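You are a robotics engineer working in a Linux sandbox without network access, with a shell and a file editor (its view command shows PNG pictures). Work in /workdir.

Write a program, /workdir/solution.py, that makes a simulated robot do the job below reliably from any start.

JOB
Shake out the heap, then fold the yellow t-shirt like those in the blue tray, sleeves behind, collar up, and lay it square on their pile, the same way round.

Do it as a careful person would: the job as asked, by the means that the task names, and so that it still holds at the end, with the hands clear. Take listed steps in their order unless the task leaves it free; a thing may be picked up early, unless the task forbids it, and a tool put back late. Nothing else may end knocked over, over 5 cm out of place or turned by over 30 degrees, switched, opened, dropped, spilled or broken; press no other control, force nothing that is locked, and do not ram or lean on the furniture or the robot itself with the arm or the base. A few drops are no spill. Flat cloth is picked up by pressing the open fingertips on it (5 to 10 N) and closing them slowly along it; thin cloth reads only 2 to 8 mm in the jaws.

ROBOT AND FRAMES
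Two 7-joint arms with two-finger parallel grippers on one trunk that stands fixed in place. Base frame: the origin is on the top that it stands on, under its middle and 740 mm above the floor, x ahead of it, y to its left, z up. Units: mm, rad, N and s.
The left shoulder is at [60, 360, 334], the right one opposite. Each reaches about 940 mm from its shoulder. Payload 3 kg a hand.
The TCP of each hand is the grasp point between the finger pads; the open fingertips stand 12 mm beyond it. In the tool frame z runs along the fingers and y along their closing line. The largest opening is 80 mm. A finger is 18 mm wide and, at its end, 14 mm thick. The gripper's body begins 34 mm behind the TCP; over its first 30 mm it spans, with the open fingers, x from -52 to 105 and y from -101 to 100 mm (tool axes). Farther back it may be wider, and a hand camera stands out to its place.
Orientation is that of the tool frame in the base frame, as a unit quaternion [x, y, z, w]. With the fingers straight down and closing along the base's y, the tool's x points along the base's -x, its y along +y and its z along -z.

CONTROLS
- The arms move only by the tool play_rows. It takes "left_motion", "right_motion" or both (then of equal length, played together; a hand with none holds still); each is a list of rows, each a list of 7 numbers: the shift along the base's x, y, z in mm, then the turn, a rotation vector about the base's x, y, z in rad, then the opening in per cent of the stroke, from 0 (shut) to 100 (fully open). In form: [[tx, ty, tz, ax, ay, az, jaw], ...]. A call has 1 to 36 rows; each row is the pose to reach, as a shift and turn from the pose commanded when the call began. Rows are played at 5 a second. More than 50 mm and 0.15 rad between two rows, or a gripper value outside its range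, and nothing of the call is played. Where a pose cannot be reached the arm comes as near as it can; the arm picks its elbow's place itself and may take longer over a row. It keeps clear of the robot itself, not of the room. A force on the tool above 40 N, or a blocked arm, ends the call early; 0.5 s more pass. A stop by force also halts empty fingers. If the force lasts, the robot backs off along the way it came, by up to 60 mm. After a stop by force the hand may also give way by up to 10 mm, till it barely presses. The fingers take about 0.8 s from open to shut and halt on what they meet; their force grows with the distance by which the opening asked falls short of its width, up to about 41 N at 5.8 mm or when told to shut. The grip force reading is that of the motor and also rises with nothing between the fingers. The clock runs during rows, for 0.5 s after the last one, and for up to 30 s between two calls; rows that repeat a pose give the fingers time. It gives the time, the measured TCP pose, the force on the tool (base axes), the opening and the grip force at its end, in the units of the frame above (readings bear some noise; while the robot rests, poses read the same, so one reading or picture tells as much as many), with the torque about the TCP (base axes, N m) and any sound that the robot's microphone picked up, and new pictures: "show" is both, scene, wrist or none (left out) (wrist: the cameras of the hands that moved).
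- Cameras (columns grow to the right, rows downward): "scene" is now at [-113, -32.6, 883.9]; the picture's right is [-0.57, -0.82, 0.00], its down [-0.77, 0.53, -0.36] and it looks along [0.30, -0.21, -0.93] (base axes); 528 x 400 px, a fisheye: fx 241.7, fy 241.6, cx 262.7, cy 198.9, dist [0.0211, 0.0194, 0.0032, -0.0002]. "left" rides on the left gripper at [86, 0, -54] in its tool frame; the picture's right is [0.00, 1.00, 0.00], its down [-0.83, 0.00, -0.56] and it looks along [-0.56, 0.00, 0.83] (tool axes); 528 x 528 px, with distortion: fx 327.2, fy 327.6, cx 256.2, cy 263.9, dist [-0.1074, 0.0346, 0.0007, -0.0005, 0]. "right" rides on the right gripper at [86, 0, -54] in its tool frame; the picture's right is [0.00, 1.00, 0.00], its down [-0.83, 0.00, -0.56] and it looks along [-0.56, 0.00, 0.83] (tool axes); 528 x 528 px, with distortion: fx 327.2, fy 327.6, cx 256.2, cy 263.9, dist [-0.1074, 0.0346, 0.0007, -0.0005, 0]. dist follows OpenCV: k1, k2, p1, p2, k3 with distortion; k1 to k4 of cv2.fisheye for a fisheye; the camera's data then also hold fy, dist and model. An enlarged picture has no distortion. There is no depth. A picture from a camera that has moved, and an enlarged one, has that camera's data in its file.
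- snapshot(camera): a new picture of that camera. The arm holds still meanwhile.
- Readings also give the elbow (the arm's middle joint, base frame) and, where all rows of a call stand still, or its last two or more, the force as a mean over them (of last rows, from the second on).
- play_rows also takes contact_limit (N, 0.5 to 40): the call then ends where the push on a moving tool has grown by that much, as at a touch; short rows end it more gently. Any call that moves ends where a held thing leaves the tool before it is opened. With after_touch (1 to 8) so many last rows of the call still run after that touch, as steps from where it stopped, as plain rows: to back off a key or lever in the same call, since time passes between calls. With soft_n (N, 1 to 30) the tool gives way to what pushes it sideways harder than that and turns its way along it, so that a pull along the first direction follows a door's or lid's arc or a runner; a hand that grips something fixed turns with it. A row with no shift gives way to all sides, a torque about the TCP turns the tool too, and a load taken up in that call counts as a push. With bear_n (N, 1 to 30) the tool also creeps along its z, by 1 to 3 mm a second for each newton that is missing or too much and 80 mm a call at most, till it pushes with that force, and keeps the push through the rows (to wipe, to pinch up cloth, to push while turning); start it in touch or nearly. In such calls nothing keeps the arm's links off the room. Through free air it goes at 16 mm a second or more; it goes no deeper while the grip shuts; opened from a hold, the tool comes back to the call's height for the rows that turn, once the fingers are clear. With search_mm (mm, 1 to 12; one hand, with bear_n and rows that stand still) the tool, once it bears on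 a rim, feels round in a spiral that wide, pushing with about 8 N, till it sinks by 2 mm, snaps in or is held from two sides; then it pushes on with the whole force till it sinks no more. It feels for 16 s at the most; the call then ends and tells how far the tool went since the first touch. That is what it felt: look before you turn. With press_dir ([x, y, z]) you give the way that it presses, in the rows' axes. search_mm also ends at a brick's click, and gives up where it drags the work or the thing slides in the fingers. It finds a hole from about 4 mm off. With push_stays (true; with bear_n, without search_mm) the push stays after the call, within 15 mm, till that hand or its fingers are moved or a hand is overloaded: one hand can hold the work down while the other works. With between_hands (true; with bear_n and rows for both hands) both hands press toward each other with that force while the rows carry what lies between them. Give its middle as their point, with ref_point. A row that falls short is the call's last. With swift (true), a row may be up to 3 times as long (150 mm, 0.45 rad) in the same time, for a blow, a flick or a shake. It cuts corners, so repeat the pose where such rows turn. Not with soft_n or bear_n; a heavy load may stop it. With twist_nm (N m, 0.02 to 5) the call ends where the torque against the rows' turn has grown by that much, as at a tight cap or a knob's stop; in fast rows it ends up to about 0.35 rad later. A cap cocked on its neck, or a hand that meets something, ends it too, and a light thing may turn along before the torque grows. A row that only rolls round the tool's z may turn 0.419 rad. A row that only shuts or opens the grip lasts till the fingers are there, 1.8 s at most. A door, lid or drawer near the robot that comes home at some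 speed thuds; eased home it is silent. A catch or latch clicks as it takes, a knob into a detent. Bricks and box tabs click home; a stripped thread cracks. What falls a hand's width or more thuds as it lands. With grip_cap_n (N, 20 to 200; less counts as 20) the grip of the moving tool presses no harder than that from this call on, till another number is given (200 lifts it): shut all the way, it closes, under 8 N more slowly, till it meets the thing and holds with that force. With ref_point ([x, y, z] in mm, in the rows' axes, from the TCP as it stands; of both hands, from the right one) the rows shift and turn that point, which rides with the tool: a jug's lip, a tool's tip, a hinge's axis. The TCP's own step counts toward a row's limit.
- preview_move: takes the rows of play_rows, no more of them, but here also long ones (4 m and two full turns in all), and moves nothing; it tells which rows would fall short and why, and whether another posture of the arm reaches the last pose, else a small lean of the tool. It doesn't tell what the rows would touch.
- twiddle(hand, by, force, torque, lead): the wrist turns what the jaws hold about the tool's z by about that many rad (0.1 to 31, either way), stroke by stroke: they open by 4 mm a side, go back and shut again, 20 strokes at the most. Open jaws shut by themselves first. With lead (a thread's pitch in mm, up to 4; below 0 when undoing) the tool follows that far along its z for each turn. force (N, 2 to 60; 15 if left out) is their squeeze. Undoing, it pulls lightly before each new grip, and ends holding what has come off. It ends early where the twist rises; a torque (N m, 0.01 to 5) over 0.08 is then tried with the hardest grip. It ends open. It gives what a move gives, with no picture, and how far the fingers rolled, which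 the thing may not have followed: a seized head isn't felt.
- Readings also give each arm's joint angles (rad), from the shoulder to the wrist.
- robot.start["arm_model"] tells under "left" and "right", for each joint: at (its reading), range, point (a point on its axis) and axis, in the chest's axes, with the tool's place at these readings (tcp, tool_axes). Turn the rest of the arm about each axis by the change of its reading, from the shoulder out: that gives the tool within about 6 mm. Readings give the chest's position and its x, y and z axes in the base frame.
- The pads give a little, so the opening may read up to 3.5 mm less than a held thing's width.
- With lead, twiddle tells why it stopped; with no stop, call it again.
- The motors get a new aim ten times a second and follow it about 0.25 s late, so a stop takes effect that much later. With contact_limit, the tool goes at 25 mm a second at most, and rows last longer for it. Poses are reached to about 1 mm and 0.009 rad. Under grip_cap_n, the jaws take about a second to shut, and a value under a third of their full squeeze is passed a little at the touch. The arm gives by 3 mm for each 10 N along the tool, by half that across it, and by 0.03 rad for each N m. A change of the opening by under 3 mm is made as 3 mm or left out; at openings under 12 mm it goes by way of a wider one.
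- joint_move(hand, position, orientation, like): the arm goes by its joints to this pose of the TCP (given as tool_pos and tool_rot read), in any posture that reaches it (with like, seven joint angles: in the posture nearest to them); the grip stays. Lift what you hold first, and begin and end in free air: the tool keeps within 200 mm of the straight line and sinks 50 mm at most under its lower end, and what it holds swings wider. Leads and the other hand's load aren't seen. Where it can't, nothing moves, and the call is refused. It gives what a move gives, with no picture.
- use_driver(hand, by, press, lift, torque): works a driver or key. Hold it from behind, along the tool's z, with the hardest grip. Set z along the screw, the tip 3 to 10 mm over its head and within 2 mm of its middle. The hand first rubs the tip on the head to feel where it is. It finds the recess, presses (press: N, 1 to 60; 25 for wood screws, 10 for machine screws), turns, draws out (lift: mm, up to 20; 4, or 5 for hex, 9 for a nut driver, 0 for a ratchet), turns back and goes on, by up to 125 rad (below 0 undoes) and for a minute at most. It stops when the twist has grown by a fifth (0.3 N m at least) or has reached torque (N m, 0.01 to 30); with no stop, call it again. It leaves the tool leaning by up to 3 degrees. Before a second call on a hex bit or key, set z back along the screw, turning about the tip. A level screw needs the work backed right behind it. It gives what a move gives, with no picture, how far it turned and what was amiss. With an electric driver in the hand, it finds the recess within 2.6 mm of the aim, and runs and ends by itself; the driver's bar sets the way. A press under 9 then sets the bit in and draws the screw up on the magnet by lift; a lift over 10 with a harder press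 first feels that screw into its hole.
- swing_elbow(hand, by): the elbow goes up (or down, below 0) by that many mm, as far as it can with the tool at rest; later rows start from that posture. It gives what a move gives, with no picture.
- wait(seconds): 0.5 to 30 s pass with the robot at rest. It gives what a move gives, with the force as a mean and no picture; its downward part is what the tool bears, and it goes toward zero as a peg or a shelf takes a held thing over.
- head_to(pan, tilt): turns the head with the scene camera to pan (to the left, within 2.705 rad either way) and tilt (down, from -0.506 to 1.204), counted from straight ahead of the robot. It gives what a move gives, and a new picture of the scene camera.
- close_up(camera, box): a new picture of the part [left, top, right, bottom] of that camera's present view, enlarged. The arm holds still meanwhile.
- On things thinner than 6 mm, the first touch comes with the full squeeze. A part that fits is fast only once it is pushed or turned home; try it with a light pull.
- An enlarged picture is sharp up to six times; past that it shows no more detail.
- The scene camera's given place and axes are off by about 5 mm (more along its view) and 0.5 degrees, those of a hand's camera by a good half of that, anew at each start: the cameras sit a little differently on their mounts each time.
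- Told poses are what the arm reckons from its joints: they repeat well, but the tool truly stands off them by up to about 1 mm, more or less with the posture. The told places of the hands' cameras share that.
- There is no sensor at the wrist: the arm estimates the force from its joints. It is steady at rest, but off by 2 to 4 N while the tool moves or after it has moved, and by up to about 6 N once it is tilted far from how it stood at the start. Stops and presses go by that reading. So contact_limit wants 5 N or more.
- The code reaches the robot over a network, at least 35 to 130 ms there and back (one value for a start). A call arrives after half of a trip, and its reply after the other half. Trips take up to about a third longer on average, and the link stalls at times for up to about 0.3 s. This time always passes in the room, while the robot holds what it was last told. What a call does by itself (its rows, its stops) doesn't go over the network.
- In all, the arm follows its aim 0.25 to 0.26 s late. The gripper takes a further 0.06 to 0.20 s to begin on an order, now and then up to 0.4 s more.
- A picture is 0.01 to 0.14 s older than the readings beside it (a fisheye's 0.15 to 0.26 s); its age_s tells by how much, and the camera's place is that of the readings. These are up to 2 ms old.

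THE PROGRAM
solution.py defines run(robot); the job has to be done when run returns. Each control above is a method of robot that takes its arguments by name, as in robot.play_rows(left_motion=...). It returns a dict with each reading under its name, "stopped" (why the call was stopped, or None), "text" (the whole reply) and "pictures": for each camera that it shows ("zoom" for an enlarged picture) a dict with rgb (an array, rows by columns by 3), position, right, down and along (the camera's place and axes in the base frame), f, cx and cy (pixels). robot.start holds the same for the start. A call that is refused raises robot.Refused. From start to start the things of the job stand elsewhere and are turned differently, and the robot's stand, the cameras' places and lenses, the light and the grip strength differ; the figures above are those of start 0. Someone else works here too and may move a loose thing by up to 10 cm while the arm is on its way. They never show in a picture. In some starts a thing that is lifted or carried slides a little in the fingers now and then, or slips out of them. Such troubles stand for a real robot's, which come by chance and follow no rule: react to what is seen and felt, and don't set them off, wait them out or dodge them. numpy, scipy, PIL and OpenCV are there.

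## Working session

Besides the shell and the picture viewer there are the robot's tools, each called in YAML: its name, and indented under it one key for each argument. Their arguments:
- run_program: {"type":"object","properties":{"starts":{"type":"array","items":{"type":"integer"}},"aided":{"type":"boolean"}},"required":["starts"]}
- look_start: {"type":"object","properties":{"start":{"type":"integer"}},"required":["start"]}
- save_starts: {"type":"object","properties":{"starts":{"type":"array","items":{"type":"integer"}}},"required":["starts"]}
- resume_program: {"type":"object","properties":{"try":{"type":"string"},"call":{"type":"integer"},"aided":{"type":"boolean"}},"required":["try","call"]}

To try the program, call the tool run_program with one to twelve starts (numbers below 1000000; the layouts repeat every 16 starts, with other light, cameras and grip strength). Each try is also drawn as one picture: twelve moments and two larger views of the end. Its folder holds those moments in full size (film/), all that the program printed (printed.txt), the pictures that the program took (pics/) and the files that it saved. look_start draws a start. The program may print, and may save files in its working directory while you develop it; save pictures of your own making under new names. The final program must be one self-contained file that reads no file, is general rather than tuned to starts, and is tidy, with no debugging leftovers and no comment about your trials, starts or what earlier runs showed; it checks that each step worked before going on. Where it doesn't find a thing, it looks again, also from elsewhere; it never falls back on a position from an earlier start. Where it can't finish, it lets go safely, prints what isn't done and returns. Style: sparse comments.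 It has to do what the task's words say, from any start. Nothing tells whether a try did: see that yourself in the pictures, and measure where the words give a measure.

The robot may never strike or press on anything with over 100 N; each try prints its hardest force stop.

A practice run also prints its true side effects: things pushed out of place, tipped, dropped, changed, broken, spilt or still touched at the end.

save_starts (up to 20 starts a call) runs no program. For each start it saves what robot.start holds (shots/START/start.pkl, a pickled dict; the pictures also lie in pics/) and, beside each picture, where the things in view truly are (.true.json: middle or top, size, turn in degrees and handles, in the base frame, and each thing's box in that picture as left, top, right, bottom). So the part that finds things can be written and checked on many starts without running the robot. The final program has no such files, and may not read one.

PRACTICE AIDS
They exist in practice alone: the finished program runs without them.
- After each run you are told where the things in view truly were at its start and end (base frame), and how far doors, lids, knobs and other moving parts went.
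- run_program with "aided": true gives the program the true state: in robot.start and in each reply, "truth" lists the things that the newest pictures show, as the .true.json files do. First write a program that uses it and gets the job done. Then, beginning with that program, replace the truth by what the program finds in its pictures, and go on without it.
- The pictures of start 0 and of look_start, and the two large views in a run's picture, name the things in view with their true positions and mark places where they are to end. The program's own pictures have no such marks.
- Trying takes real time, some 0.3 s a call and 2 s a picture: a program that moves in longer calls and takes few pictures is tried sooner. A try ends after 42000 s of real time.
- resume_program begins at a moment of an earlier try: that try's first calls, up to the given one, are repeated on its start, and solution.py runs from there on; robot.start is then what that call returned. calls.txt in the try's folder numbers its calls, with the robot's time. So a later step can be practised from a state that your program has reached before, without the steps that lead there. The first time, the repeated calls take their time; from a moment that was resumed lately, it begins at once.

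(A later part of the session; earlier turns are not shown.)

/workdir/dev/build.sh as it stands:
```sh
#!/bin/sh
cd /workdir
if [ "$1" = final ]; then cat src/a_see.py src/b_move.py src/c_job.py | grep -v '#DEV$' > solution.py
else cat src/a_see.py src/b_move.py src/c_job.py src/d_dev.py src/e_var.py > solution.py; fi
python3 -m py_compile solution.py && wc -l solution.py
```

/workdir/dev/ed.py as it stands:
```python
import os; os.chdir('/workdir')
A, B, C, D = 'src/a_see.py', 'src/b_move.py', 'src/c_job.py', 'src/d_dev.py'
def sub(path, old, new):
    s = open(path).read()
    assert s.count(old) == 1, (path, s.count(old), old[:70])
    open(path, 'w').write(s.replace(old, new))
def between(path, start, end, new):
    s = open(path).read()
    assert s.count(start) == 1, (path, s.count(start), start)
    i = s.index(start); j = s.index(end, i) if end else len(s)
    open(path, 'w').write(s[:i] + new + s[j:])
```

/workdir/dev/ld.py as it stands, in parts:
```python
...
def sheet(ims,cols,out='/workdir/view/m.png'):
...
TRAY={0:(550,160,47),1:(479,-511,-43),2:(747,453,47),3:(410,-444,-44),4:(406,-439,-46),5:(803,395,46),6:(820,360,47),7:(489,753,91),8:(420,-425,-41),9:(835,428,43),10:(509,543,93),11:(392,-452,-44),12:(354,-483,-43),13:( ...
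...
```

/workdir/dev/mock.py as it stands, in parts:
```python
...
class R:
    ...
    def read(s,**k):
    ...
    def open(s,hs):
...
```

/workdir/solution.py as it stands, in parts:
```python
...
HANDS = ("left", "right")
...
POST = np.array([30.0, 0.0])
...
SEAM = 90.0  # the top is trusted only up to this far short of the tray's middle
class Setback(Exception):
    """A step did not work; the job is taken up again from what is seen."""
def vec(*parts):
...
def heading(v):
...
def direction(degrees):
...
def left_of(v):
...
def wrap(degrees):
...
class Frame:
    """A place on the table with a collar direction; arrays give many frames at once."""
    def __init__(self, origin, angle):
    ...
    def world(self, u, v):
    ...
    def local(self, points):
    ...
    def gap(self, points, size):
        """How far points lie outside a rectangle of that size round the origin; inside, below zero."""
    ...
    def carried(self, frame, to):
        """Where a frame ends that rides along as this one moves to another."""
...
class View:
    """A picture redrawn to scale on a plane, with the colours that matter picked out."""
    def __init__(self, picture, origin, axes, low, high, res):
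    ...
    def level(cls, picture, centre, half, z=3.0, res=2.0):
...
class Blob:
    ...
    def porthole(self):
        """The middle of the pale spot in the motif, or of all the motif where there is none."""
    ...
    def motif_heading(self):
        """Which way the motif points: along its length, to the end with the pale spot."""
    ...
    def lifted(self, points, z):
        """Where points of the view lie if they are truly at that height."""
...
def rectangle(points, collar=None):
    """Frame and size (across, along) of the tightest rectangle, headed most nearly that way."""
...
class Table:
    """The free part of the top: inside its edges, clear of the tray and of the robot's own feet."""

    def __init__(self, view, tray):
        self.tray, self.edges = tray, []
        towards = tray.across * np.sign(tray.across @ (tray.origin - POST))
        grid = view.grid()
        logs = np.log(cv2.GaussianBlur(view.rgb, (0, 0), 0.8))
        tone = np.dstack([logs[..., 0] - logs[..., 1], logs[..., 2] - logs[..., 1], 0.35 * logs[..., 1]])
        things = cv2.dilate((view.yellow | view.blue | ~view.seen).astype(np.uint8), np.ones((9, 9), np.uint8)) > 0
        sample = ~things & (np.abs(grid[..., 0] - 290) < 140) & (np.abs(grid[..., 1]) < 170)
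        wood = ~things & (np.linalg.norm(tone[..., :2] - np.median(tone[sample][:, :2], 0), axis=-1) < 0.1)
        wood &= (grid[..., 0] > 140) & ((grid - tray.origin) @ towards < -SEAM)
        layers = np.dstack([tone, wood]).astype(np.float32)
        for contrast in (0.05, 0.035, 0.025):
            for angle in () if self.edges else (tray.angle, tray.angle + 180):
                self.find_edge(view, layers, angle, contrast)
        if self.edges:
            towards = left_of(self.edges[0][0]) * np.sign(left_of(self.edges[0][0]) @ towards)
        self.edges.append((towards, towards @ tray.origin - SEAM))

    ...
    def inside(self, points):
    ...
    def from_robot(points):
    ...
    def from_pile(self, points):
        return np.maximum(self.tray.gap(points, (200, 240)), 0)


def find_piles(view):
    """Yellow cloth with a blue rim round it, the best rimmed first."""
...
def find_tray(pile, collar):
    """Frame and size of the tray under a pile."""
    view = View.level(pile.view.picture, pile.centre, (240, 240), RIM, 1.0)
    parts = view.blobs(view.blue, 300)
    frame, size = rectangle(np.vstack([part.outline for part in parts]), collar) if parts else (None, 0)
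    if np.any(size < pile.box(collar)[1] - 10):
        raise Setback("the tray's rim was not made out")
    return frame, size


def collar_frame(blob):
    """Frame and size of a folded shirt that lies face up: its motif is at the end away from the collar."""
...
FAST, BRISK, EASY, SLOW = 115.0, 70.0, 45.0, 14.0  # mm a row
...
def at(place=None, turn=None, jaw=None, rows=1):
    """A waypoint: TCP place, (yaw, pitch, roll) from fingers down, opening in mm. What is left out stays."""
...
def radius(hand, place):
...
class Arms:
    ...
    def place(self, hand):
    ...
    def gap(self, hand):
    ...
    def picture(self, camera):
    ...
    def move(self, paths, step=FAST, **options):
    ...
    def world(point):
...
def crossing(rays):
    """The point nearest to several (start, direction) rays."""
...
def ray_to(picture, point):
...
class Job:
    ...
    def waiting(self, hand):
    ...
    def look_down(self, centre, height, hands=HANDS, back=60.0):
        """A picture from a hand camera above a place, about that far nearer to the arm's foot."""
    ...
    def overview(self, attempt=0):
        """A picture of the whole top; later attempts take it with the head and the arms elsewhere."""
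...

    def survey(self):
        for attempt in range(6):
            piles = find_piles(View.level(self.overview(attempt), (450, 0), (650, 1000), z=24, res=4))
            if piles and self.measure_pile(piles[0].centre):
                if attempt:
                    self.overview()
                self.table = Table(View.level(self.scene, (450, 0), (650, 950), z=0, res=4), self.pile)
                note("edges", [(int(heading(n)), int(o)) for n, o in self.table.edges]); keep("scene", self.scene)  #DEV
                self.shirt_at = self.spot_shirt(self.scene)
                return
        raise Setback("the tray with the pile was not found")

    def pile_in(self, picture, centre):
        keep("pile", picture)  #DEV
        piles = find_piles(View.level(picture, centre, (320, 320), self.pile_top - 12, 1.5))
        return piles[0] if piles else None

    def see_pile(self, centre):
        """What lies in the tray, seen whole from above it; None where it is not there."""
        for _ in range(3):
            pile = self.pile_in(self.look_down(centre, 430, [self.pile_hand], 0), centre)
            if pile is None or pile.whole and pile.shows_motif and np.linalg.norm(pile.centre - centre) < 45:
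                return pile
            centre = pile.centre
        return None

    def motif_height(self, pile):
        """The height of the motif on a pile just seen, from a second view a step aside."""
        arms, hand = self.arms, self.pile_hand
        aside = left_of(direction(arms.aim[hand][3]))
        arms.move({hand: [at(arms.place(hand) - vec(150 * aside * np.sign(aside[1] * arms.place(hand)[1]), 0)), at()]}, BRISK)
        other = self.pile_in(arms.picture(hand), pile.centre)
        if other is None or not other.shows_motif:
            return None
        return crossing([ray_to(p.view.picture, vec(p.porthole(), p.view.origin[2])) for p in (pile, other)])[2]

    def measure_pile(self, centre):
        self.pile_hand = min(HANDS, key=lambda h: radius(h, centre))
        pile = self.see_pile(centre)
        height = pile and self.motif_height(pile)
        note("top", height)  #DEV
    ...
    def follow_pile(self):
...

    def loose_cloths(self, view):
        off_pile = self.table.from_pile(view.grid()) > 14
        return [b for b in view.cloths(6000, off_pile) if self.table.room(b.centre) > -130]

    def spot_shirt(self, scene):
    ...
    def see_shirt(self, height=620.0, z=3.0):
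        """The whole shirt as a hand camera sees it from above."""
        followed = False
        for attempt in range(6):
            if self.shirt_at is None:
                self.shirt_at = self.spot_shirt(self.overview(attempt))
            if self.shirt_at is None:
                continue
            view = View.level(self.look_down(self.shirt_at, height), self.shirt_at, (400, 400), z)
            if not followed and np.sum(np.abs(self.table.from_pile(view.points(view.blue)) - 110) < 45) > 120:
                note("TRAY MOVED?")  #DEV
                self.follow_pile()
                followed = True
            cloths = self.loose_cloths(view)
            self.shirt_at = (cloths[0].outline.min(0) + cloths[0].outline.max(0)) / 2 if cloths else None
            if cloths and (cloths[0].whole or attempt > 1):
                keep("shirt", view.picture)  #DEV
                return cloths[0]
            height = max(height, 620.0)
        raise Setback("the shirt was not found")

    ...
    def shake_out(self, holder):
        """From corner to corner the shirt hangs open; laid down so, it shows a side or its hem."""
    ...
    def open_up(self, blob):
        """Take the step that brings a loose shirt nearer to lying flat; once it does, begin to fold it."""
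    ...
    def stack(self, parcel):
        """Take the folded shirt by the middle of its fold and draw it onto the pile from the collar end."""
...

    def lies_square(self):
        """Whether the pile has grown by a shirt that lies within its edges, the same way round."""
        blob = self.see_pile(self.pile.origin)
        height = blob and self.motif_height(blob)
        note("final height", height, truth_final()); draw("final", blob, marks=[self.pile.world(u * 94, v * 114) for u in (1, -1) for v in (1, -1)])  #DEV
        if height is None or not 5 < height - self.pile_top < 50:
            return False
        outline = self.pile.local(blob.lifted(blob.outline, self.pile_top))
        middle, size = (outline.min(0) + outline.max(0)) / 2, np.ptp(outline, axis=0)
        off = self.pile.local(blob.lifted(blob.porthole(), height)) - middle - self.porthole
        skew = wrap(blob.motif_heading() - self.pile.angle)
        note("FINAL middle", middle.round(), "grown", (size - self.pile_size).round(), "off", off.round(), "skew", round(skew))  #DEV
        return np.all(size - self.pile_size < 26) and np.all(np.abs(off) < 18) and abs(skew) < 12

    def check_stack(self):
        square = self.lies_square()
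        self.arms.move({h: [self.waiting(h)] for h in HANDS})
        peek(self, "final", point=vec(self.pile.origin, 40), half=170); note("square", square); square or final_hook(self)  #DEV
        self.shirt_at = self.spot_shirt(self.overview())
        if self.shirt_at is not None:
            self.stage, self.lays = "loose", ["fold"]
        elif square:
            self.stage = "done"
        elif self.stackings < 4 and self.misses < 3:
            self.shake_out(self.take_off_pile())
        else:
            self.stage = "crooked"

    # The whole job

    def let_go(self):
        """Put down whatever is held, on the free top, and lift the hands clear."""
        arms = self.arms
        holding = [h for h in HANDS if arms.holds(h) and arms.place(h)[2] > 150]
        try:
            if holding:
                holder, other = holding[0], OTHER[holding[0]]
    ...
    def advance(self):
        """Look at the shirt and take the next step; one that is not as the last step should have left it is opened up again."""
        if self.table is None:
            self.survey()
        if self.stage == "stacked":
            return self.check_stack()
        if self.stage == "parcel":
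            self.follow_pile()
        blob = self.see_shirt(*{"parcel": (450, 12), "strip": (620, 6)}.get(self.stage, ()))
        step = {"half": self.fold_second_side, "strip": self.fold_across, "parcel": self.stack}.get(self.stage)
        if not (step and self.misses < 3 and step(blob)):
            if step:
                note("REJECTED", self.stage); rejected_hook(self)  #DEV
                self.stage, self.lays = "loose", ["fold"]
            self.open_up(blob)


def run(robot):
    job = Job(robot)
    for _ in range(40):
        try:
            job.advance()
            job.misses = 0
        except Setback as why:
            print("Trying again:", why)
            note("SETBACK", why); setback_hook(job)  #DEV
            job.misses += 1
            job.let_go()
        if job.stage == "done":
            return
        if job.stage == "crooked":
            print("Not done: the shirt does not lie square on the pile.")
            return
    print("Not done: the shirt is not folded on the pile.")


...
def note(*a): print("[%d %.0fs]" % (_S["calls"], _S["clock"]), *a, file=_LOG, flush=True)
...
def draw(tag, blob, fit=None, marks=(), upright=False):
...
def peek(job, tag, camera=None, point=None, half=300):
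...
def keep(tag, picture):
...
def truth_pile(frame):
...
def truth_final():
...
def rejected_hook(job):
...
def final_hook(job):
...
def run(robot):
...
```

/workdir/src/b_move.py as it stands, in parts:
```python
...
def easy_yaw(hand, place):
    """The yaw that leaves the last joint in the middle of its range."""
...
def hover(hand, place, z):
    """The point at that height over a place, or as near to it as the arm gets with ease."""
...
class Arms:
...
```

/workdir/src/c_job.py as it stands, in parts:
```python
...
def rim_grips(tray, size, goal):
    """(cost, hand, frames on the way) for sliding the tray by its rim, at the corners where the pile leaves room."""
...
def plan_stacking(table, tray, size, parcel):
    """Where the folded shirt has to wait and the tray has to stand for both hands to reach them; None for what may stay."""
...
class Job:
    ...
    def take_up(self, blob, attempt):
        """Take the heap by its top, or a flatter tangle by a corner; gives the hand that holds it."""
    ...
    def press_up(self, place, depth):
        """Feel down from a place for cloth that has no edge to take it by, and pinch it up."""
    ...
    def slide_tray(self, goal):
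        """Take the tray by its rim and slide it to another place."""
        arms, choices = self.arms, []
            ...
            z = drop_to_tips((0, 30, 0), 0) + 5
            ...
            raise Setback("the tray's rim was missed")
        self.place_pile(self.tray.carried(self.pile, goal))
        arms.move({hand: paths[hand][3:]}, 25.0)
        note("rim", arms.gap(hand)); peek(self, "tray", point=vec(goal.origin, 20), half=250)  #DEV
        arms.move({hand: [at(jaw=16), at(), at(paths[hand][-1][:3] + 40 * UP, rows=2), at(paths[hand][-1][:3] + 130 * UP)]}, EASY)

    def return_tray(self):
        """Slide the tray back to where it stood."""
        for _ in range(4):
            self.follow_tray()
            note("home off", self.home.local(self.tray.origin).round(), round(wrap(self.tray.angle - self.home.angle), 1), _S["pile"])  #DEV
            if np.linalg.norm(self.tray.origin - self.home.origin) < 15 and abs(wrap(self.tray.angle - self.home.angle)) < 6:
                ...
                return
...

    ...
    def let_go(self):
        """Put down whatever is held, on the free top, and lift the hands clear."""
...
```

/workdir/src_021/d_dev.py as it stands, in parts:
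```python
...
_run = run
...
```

```bash
cd /workdir; PYTHONPATH=dev python3 - <<'E'
from ed import *
between(C,'''    def survey(self):''','''    def loose_cloths''','''    def survey(self):
        pile = self.seek_pile()
        height = self.motif_height(pile)
        note("top", height)  #DEV
        if height is None or not 10 < height < 150:
            raise Setback("the pile could not be measured")
        self.pile_top = height
        self.note_pile(self.pile_in(pile.view.picture, pile.centre) or pile)
        self.tray, self.tray_size = find_tray(pile, self.pile.angle)
        self.table = Table(View.level(self.overview(), (450, 0), (650, 950), z=0, res=4), self.pile)
        note("edges", [(int(heading(n)), int(o)) for n, o in self.table.edges]); keep("scene", self.scene)  #DEV
        self.shirt_at = self.spot_shirt(self.scene)

    def pile_in(self, picture, centre):
        keep("pile", picture)  #DEV
        piles = find_piles(View.level(picture, centre, (320, 320), self.pile_top - 12, 1.5))
        return piles[0] if piles else None

    def see_pile(self, centre):
        """What lies in the tray, seen whole from above it; None where it is not there."""
        self.eye = min(HANDS, key=lambda h: radius(h, centre))
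        for _ in range(3):
            pile = self.pile_in(self.look_down(centre, 430, [self.eye], 0), centre)
            if pile is None or pile.whole and np.linalg.norm(pile.centre - centre) < 45:
                break
            centre = pile.centre
        return pile

    def seek_pile(self):
        """What lies in the tray, looked for where it last was and then all over the top."""
        pile = self.tray and self.see_pile(self.tray.origin)
        for attempt in range(self.misses, self.misses + 6):
            if not pile:
                piles = find_piles(View.level(self.overview(attempt), (450, 0), (650, 1000), z=24, res=4))
                pile = piles and self.see_pile(piles[0].centre)
        if not pile:
            raise Setback("the tray with the pile was not found")
        return pile

    def motif_height(self, pile):
        """The height of the motif on a pile just seen, from a second view a step aside."""
        arms, hand = self.arms, self.eye
        aside = left_of(direction(arms.aim[hand][3]))
        arms.move({hand: [at(arms.place(hand) - vec(150 * aside * np.sign(aside[1] * arms.place(hand)[1]), 0)), at()]}, BRISK)
        other = self.pile_in(arms.picture(hand), pile.centre)
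        if not (other and other.shows_motif and pile.shows_motif):
            return None
        rays = [ray_to(p.view.picture, vec(p.porthole(), p.view.origin[2])) for p in (pile, other)]
        point = crossing(rays)
        return point[2] if np.linalg.norm(np.cross(point - rays[0][0], rays[0][1])) < 3 else None

    def note_pile(self, blob):
        """The pile's frame, centred across on the motif of its top shirt."""
        frame, self.pile_size = collar_frame(blob)
        aside = frame.local(blob.lifted(blob.porthole(), self.pile_top))[0]
        self.place_pile(Frame(frame.world(np.clip(0.7 * aside, -8, 8), 0), frame.angle))
        note("pile", self.pile.origin.round(), round(wrap(self.pile.angle)), self.pile_size.round(), round(aside), truth_pile(self.pile))  #DEV

    def place_pile(self, pile):
        self.pile = pile
        if self.table:
            self.table.pile = pile

    def place_tray(self, tray):
        self.place_pile(self.tray.carried(self.pile, tray))
        self.tray = tray

    def follow_tray(self):
        """Look where the tray now stands, and give what lies in it."""
        pile = self.seek_pile()
        tray, size = find_tray(pile, self.tray.angle)
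        note("tray", tray.origin.round(), round(wrap(tray.angle)), size.round(), "moved", self.tray.local(tray.origin).round(), round(tray.angle - self.tray.angle, 1))  #DEV
        if np.all(np.abs(size - self.tray_size) < 18):
            self.place_tray(tray)
        return pile

''')
sub(C,'''                self.follow_pile()
                followed = True''','''                self.follow_tray()
                followed = True''')
sub(C,'''        self.place_pile(self.tray.carried(self.pile, goal))
        arms.move({hand: paths[hand][3:]}, 25.0)
''','''        start = self.tray
        try:
            arms.move({hand: paths[hand][3:]}, 25.0)
        finally:
            self.place_tray(Frame(arms.place(hand)[:2], arms.aim[hand][3]).carried_from(paths[hand][2], start))
''')
sub(C,'''        start = self.tray
        try:
            arms.move({hand: paths[hand][3:]}, 25.0)
        finally:
            self.place_tray(Frame(arms.place(hand)[:2], arms.aim[hand][3]).carried_from(paths[hand][2], start))
''','''        grip = Frame(arms.aim[hand][:2], arms.aim[hand][3])
        try:
            arms.move({hand: paths[hand][3:]}, 25.0)
        finally:
            self.place_tray(grip.carried(self.tray, Frame(arms.aim[hand][:2], arms.aim[hand][3])))
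''')
s=open(A).read()
s=s.replace('''    def __init__(self, view, tray):
        self.tray, self.edges = tray, []
        towards = tray.across * np.sign(tray.across @ (tray.origin - POST))''','''    def __init__(self, view, pile):
        self.pile, self.edges = pile, []
        towards = pile.across * np.sign(pile.across @ (pile.origin - POST))''').replace('((grid - tray.origin) @ towards','((grid - pile.origin) @ towards').replace('(tray.angle, tray.angle + 180)','(pile.angle, pile.angle + 180)').replace('towards @ tray.origin - SEAM','towards @ pile.origin - SEAM').replace('self.tray.gap(points, (200, 240))','self.pile.gap(points, (200, 240))')
s=s.replace('''    frame, size = rectangle(np.vstack([part.outline for part in parts]), collar) if parts else (None, 0)
    if np.any(size < pile.box(collar)[1] - 10):
        raise Setback("the tray's rim was not made out")
    return frame, size
''','''    if not parts:
        raise Setback("the tray's rim was not made out")
    return rectangle(np.vstack([part.outline for part in parts]), collar)
''')
open(A,'w').write(s)
sub(C,'''        self.tray, self.tray_size = find_tray(pile, self.pile.angle)
''','''        self.tray, self.tray_size = find_tray(pile, self.pile.angle)
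        if np.any(self.tray_size < self.pile_size + 20):
            raise Setback("the tray's rim was not made out")
''')
between(C,'''    def lies_square''','''    # The whole job''','''    def lies_square(self):
        """Whether the pile has grown by a shirt that lies within its edges, the same way round."""
        blob = self.follow_tray()
        height = self.motif_height(blob)
        note("final height", height, truth_final()); draw("final", blob, marks=[self.pile.world(u * 94, v * 114) for u in (1, -1) for v in (1, -1)])  #DEV
        if height is None or not 5 < height - self.pile_top < 45:
            return False
        outline = self.pile.local(blob.lifted(blob.outline, self.pile_top))
        middle, size = (outline.min(0) + outline.max(0)) / 2, np.ptp(outline, axis=0)
        off = self.pile.local(blob.lifted(blob.porthole(), height)) - middle - self.porthole
        skew = wrap(blob.motif_heading() - self.pile.angle)
        note("FINAL middle", middle.round(), "grown", (size - self.pile_size).round(), "off", off.round(), "skew", round(skew), "motif", len(blob.motif) * 2.25)  #DEV
        return np.all(size - self.pile_size < 26) and np.all(np.abs(off) < 18) and abs(skew) < 12

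    def check_stack(self):
        square = self.lies_square()
        self.arms.move({h: [self.waiting(h)] for h in HANDS})
        peek(self, "final", point=vec(self.pile.origin, 40), half=170); note("square", square); square or final_hook(self)  #DEV
        self.shirt_at = self.spot_shirt(self.overview())
        if self.shirt_at is not None:
            self.stage, self.lays = "loose", ["fold"]
        elif square:
            self.stage = "done"
        elif self.stackings < 4 and self.misses < 3:
            self.shake_out(self.press_up(vec(self.pile.origin, self.pile_top + 70), 62))
        else:
            self.stage = "crooked"

''')
between(C,'''        if self.stage == "stacked":
            return self.check_stack()''','''def run(robot)''','''        if self.home and self.stage != "parcel":
            return self.return_tray()
        if self.stage == "stacked":
            return self.check_stack()
        if self.stage == "parcel":
            self.note_pile(self.follow_tray())
        blob = self.see_shirt(*{"parcel": (450, 12), "strip": (620, 6)}.get(self.stage, ()))
        step = {"half": self.fold_second_side, "strip": self.fold_across, "parcel": self.stack}.get(self.stage)
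        if step and not (self.misses < 3 and step(blob)):
            note("REJECTED", self.stage); rejected_hook(self)  #DEV
            self.stage, self.lays, step = "loose", ["fold"], None
        if not step and not self.home:
            self.open_up(blob)


''')
E
cat > src/e_var_base.py <<'E'
LIMITS = dict(setbacks=4, rejects=2, clock=420, real=11000, finals=0)
VARIANTS = {}
E
cp src/e_var_base.py src/e_var.py; dev/build.sh; python3 -m pyflakes solution.py 2>/dev/null | head
cat > dev/t8.py <<'E'
from ld import *
import time
ED={0:[(-46,506),(44,416)],1:[(46,538),(-44,609)],2:[(-46,402),(43,765)],3:[(46,538),(-44,513)],4:[(44,530),(-46,507)],5:[(-45,510),(44,757)],7:[(0,718),(89,663)],9:[(-45,478),(44,803)],10:[(-1,718),(89,461)],12:[(44,542),(-46,503)],13:[(-1,714),(89,454)],15:[(-46,458),(43,378)]}
S.note=lambda *a:print('    ',*a)
PAR={7:[(420,28,0),(480,0,180),(400,-50,30),(450,50,210)],10:[(480,-40,0),(380,-40,180)],1:[(470,40,50),(380,0,220),(380,80,-30),(400,50,150)],3:[(400,40,45),(380,30,225)],2:[(380,150,140),(460,70,-40),(350,0,225),(400,80,45)],5:[(430,50,135),(420,0,240),(480,110,60)],9:[(400,50,150),(470,120,-40)],15:[(300,-50,135),(330,-60,-45)]}
ims=[]
for L,ps in PAR.items():
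    T=S.Frame(TRAY[L][:2],TRAY[L][2]+90); t=S.Table.__new__(S.Table); t.pile=T; t.edges=[(S.direction(a),o) for a,o in ED[L]]
    for p in ps:
        P=S.Frame(p[:2],float(p[2])); t0=time.time(); print(L,p); park,dock=S.plan_stacking(t,T,np.array([228.,288]),P); 
        im=np.zeros((260,330,3),np.uint8); px=lambda q:(int(165-q[1]/5),int(240-q[0]/5))
        g=np.stack(np.meshgrid((165-np.arange(330))*5.,(240-np.arange(260))*5.)[::-1],-1); im[t.inside(g)>0]=(60,80,100); im[t.from_robot(g)<0]=(120,120,120)
        def box(F,w,l,c):
            cv2.polylines(im,[np.array([px(F.world(u*w/2,v*l/2)) for u,v in((1,1),(1,-1),(-1,-1),(-1,1))])],True,c); cv2.line(im,px(F.origin),px(F.world(0,l/2)),c)
        box(T,228,288,(255,150,0)); box(P,190,225,(0,200,255))
        if dock:
            box(dock,228,288,(255,255,0)); c,h,w=min(S.rim_grips(T,np.array([228.,288]),dock),key=lambda o:o[0])
            for f in w: cv2.line(im,px(f.origin),px(f.world(0,60)),(0,255,0) if h=='left' else (0,0,255))
        if park: box(park,190,225,(255,255,255))
        cv2.putText(im,'L%d %.2fs'%(L,time.time()-t0),(3,12),0,.45,(0,255,0),1); ims.append(im)
sheet(ims,5)
E
cd dev; python3 t8.py
```

```text
1620 solution.py
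7 (420, 28, 0)
     plans [(12905, (375, 25, 90), (550, 275, 166)), (3847, None, (550, 275, -29))]
7 (480, 0, 180)
     plans [(2424, None, (525, 275, -179)), (14585, (325, 25, 90), (575, 225, -29))]
7 (400, -50, 30)
     plans [(12783, (375, 25, 90), (550, 275, 166)), (3709, None, (500, 225, -29))]
7 (450, 50, 210)
     plans [(5112, (550, -125, -150), (575, 250, 166)), (14633, (325, -25, -90), (575, 275, -29))]
10 (480, -40, 0)
     plans [(11986, (375, 25, 90), (525, 300, 168)), (2780, None, (525, 250, -27))]
10 (380, -40, 180)
     plans [(1964, None, (575, 250, 168)), (14448, (325, 25, 90), (550, 250, -27))]
1 (470, 40, 50)
     plans [(13284, (400, 25, -85), (500, -225, -163)), (5216, (475, 100, -40), (500, -225, 32))]
1 (380, 0, 220)
     plans [(5892, (500, 50, -155), (500, -225, -163)), (14703, (325, 0, -95), (500, -225, 32))]
1 (380, 80, -30)
     plans [(16761, (375, 25, -90), (500, -225, -163)), (5347, None, (500, -225, 32))]
1 (400, 50, 150)
     plans [(5824, (500, 50, -150), (500, -225, -163)), (14005, (325, 0, -90), (500, -225, 32))]
3 (400, 40, 45)
     plans [(31046, (425, 125, -75), (450, -150, 106)), (6028, (525, 75, -45), (400, -200, 46))]
3 (380, 30, 225)
     plans [(9719, (450, 125, -165), (450, -150, 106)), (20328, (350, 100, -75), (425, -175, 31))]
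2 (380, 150, 140)
     plans [(5163, (400, 50, 125), (625, 225, 152)), (36665, (275, -125, -100), (525, 75, 32))]
2 (460, 70, -40)
     plans [(12180, (375, 25, 95), (600, 250, 152)), (28361, (400, 300, -25), (525, 50, 32))]
2 (350, 0, 225)
     plans [(2670, None, (575, 300, 152)), (37670, (275, -125, -105), (525, 75, 32))]
2 (400, 80, 45)
     plans [(12190, (375, 25, 90), (625, 225, 152)), (25891, (425, 400, -15), (525, 50, 32))]
5 (430, 50, 135)
     plans [(1954, None, (650, 225, 151)), (20964, (300, 50, -90), (550, -50, 61))]
5 (420, 0, 240)
     plans [(3612, None, (600, 275, 151)), (20879, (300, 50, -90), (550, -50, 61))]
5 (480, 110, 60)
     plans [(11599, (375, 25, 90), (625, 225, 151)), (9531, (450, 350, -15), (575, -25, 31))]
9 (400, 50, 150)
     plans [(2053, None, (550, 275, 163)), (28079, (300, 0, -90), (550, 0, 43))]
9 (470, 120, -40)
     plans [(12346, (375, 25, 95), (550, 275, 163)), (10310, (450, 325, -25), (550, 0, 28))]
15 (300, -50, 135)
     plans [(3178, None, None), (48587, (275, 50, -90), (475, -75, 57))]
15 (330, -60, -45)
     plans [(23576, (350, 0, 90), None), (48323, (375, -225, 45), (350, 50, 27))]
```

View /workdir/view/m.png

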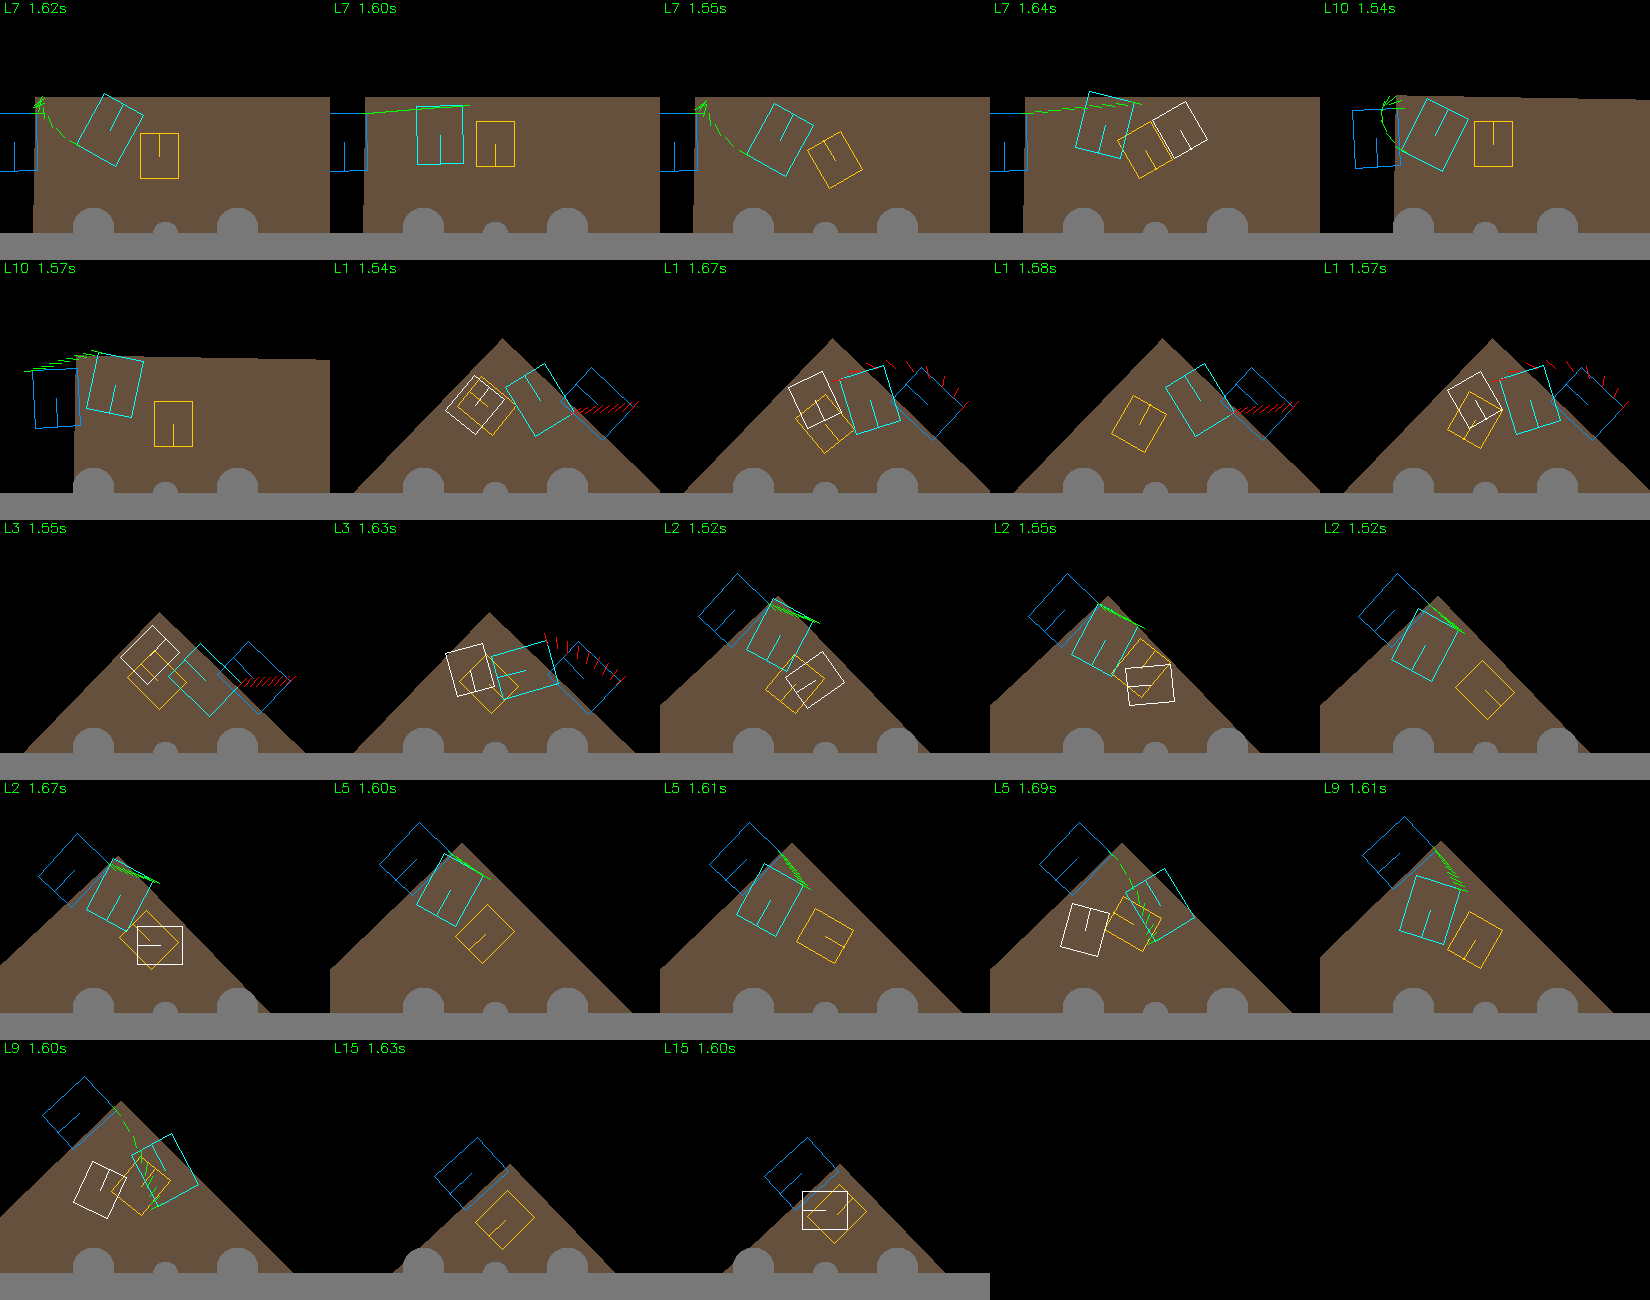

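```bash
cd /workdir; cat > src/e_var_base.py <<'E'
LIMITS = dict(setbacks=4, rejects=2, clock=420, real=11000, finals=0)
VARIANTS = {}
def _resume(robot, stage):
    init = Job.__init__
    def patched(s, r): init(s, r); s.stage = stage
    Job.__init__ = patched; LIMITS["clock"] = robot.start["clock"] + 170; LIMITS["rejects"] = 0
    _run(robot)
E
cp src/e_var_base.py src/e_var.py; cat >> src/e_var.py <<'E'
class _Fake:
    def edge_from(s, spot, outward): return spot + 112 * outward
def _try(job, f, *a):
    try: f(*a)
    except Setback as why: note("SETBACK", why); peek(job, "setback", half=400); job.let_go()
def dev_main(robot):
    if robot.start["clock"] > 50: return _resume(robot, "parcel")
    job = Job(robot); job.survey(); arms = job.arms
    kind = int(round(wrap(job.pile.angle - 135) / 45))
    spot = {1: (450, -230), 0: (230, -110), -2: (260, 170)}[kind]
    hand = job.take_up(job.see_shirt(), 0)
    here = arms.place(hand)[:2]; yaw = easy_yaw(hand, np.array(spot))
    arms.move({hand: [at(hover(hand, here, 380)), at(vec(spot, 380), (yaw, 0, 0)), at(vec(spot, 100)), at(jaw=80), at(vec(spot, 300))]}, BRISK)
    docks = {1: [(525, 275, 180), (550, 275, -29)], 0: [(600, 250, 152), (575, -25, 31)], -2: [(500, -225, 32), (500, -225, -163)] if job.tray.origin[0] > 450 else [(400, -200, 46), (450, -150, 106)]}[kind]
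    for k, d in enumerate(docks):
        job.home = job.home or job.tray
        _try(job, job.slide_tray, Frame(d[:2], float(d[2])))
        job.note_pile(job.follow_tray())
        if k == 0:
            holds = Arms.holds; Arms.holds = lambda s, h: s.aim[h][6] == 0
            goal = Frame(job.pile.origin, job.pile.angle); size = np.array([188., 224])
            if kind == 0:
                _try(job, job.carry, _Fake(), Frame((430, 20), -30.), size, Frame((375, 25), 90.), 0)
                _try(job, job.carry, _Fake(), Frame((375, 25), 90.), size, goal, job.pile_top + 5)
            else:
                _try(job, job.carry, _Fake(), Frame((480, 0), 180.) if kind == 1 else Frame((500, 75), -45.), size, goal, job.pile_top + 5)
            Arms.holds = holds
            arms.move({h: [job.waiting(h)] for h in HANDS})
        _try(job, job.return_tray)
E
dev/build.sh; cp -r src src_022
```

```text
1654 solution.py
```

run_program:
  starts: [1,2,3,5,7,9,10,12]
  aided: true

```text
start 1: the program ran to its end; ended at 111 s after 70 calls; force stops 0; side effects: none; picture: runs/022_start1/film.png
truly, at the start (base frame, mm): yellow t-shirt middle [397.0, -196.0, 31.0], its own corners (two of the hem, then the upper outer ends) [[435.0, -176.0, 2.0], [404.0, -226.0, 1.0], [393.0, -288.0, 1.0], [381.0, -138.0, 1.0]], the middle of its top edge [361.0, -241.0, 22.0], 20% lying open; folded yellow t-shirt middle [479.0, -511.0, 35.0], turned -43.0 degrees; folded yellow t-shirt middle [483.0, -500.0, 14.0], turned -45.0 degrees; shirt tray middle [474.0, -510.0, 6.0], turned -44.0 degrees
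truly, at the end (base frame, mm): yellow t-shirt middle [276.0, 171.0, 22.0], its own corners (two of the hem, then the upper outer ends) [[261.0, 189.0, 2.0], [240.0, 213.0, 7.0], [306.0, 123.0, 1.0], [210.0, 176.0, 1.0]], the middle of its top edge [313.0, 63.0, 7.0], 25% lying open; folded yellow t-shirt middle [486.0, -514.0, 35.0], turned -42.0 degrees; folded yellow t-shirt middle [490.0, -502.0, 14.0], turned -45.0 degrees; shirt tray middle [481.0, -513.0, 6.0], turned -43.0 degrees

start 2: the program ran to its end; ended at 120 s after 77 calls; force stops 0; side effects: shirt tray tipped; shirt pile tipped; shirt tray on the floor; shirt pile on the floor; shirt pile on the floor; shirt tray was pushed out of place; picture: runs/022_start2/film.png
truly, at the start (base frame, mm): yellow t-shirt middle [454.0, 375.0, 31.0], its own corners (two of the hem, then the upper outer ends) [[444.0, 417.0, 2.0], [485.0, 374.0, 1.0], [542.0, 348.0, 1.0], [394.0, 374.0, 1.0]], the middle of its top edge [488.0, 328.0, 22.0], 20% lying open; folded yellow t-shirt middle [747.0, 453.0, 35.0], turned 47.0 degrees; folded yellow t-shirt middle [737.0, 457.0, 14.0], turned 44.0 degrees
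truly, at the end (base frame, mm): yellow t-shirt middle [222.0, -100.0, 34.0], its own corners (two of the hem, then the upper outer ends) [[233.0, -71.0, 2.0], [229.0, -138.0, 2.0], [236.0, -123.0, 44.0], [165.0, -173.0, 1.0]], the middle of its top edge [213.0, -135.0, 64.0], 16% lying open
EXC

start 3: the program ran to its end; ended at 110 s after 72 calls; force stops 0; side effects: none; picture: runs/022_start3/film.png
truly, at the start (base frame, mm): yellow t-shirt middle [345.0, -93.0, 31.0], its own corners (two of the hem, then the upper outer ends) [[388.0, -84.0, 2.0], [344.0, -124.0, 1.0], [316.0, -181.0, 1.0], [346.0, -33.0, 1.0]], the middle of its top edge [298.0, -127.0, 22.0], 20% lying open; folded yellow t-shirt middle [410.0, -444.0, 35.0], turned -44.0 degrees; folded yellow t-shirt middle [414.0, -434.0, 14.0], turned -46.0 degrees; shirt tray middle [405.0, -443.0, 6.0], turned -45.0 degrees
truly, at the end (base frame, mm): yellow t-shirt middle [260.0, 177.0, 35.0], its own corners (two of the hem, then the upper outer ends) [[239.0, 176.0, 2.0], [262.0, 114.0, 1.0], [266.0, 123.0, 20.0], [230.0, 245.0, 1.0]], the middle of its top edge [220.0, 105.0, 11.0], 17% lying open; folded yellow t-shirt middle [414.0, -440.0, 35.0], turned -44.0 degrees; folded yellow t-shirt middle [418.0, -430.0, 14.0], turned -47.0 degrees; shirt tray middle [408.0, -438.0, 6.0], turned -45.0 degrees

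start 5: the program ran to its end; ended at 114 s after 77 calls; force stops 0; side effects: shirt tray was pushed out of place; picture: runs/022_start5/film.png
truly, at the start (base frame, mm): yellow t-shirt middle [490.0, 325.0, 31.0], its own corners (two of the hem, then the upper outer ends) [[498.0, 368.0, 2.0], [518.0, 311.0, 1.0], [559.0, 264.0, 1.0], [435.0, 349.0, 1.0]], the middle of its top edge [503.0, 268.0, 22.0], 20% lying open
truly, at the end (base frame, mm): yellow t-shirt middle [222.0, -113.0, 34.0], its own corners (two of the hem, then the upper outer ends) [[251.0, -45.0, 8.0], [221.0, -158.0, 1.0], [243.0, -120.0, 27.0], [125.0, -171.0, 1.0]], the middle of its top edge [224.0, -176.0, 35.0], 15% lying open; folded yellow t-shirt middle [577.0, -26.0, 35.0], turned -58.0 degrees; folded yellow t-shirt middle [585.0, -20.0, 14.0], turned -61.0 degrees; shirt tray middle [574.0, -23.0, 6.0], turned -59.0 degrees

start 7: the program ran to its end; ended at 24 s after 15 calls; force stops 0; side effects: shirt is still touched; picture: runs/022_start7/film.png
truly, at the start (base frame, mm): yellow t-shirt middle [322.0, 470.0, 31.0], its own corners (two of the hem, then the upper outer ends) [[293.0, 503.0, 2.0], [350.0, 484.0, 1.0], [413.0, 488.0, 1.0], [269.0, 442.0, 1.0]], the middle of its top edge [375.0, 446.0, 22.0], 20% lying open; folded yellow t-shirt middle [489.0, 753.0, 35.0], turned 91.0 degrees; folded yellow t-shirt middle [479.0, 749.0, 14.0], turned 88.0 degrees; shirt tray middle [492.0, 748.0, 6.0], turned 90.0 degrees
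truly, at the end (base frame, mm): yellow t-shirt middle [444.0, -224.0, 184.0], its own corners (two of the hem, then the upper outer ends) [[455.0, -236.0, 2.0], [488.0, -241.0, 36.0], [482.0, -186.0, 200.0], [388.0, -266.0, 76.0]], the middle of its top edge [491.0, -292.0, 298.0], 11% lying open
EXC

start 9: the program ran to its end; ended at 111 s after 77 calls; force stops 0; side effects: shirt tray was pushed out of place; picture: runs/022_start9/film.png
truly, at the start (base frame, mm): yellow t-shirt middle [519.0, 374.0, 31.0], its own corners (two of the hem, then the upper outer ends) [[520.0, 418.0, 2.0], [548.0, 365.0, 1.0], [597.0, 325.0, 1.0], [460.0, 390.0, 1.0]], the middle of its top edge [540.0, 320.0, 22.0], 20% lying open
truly, at the end (base frame, mm): yellow t-shirt middle [228.0, -112.0, 35.0], its own corners (two of the hem, then the upper outer ends) [[222.0, -45.0, 2.0], [203.0, -151.0, 1.0], [229.0, -154.0, 43.0], [151.0, -163.0, 1.0]], the middle of its top edge [148.0, -144.0, 17.0], 15% lying open; folded yellow t-shirt middle [582.0, -24.0, 35.0], turned -57.0 degrees; folded yellow t-shirt middle [589.0, -18.0, 14.0], turned -60.0 degrees; shirt tray middle [578.0, -21.0, 6.0], turned -59.0 degrees

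start 10: the program ran to its end; ended at 23 s after 14 calls; force stops 0; side effects: shirt is still touched; picture: runs/022_start10/film.png
truly, at the start (base frame, mm): yellow t-shirt middle [364.0, 270.0, 31.0], its own corners (two of the hem, then the upper outer ends) [[325.0, 289.0, 2.0], [385.0, 294.0, 1.0], [441.0, 322.0, 1.0], [327.0, 223.0, 1.0]], the middle of its top edge [422.0, 267.0, 22.0], 20% lying open; folded yellow t-shirt middle [509.0, 543.0, 35.0], turned 93.0 degrees; folded yellow t-shirt middle [497.0, 537.0, 14.0], turned 91.0 degrees; shirt tray middle [512.0, 538.0, 6.0], turned 92.0 degrees
truly, at the end (base frame, mm): yellow t-shirt middle [363.0, 269.0, 27.0], its own corners (two of the hem, then the upper outer ends) [[325.0, 289.0, 2.0], [384.0, 293.0, 1.0], [442.0, 320.0, 1.0], [327.0, 223.0, 1.0]], the middle of its top edge [422.0, 267.0, 19.0], 20% lying open; folded yellow t-shirt middle [497.0, 537.0, 14.0], turned 91.0 degrees; folded yellow t-shirt middle [509.0, 543.0, 35.0], turned 93.0 degrees; shirt tray middle [512.0, 538.0, 6.0], turned 92.0 degrees
EXC

start 12: the program ran to its end; ended at 121 s after 75 calls; force stops 0; side effects: none; picture: runs/022_start12/film.png
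truly, at the start (base frame, mm): yellow t-shirt middle [362.0, -110.0, 31.0], its own corners (two of the hem, then the upper outer ends) [[405.0, -104.0, 2.0], [358.0, -141.0, 1.0], [327.0, -196.0, 1.0], [367.0, -50.0, 1.0]], the middle of its top edge [312.0, -141.0, 22.0], 20% lying open; folded yellow t-shirt middle [354.0, -483.0, 35.0], turned -43.0 degrees; folded yellow t-shirt middle [358.0, -473.0, 14.0], turned -46.0 degrees; shirt tray middle [349.0, -482.0, 6.0], turned -45.0 degrees
truly, at the end (base frame, mm): yellow t-shirt middle [277.0, 178.0, 28.0], its own corners (two of the hem, then the upper outer ends) [[269.0, 196.0, 1.0], [230.0, 212.0, 3.0], [288.0, 86.0, 9.0], [188.0, 213.0, 1.0]], the middle of its top edge [236.0, 115.0, 8.0], 19% lying open; folded yellow t-shirt middle [358.0, -476.0, 35.0], turned -43.0 degrees; folded yellow t-shirt middle [362.0, -466.0, 14.0], turned -46.0 degrees; shirt tray middle [353.0, -475.0, 6.0], turned -44.0 degrees
```

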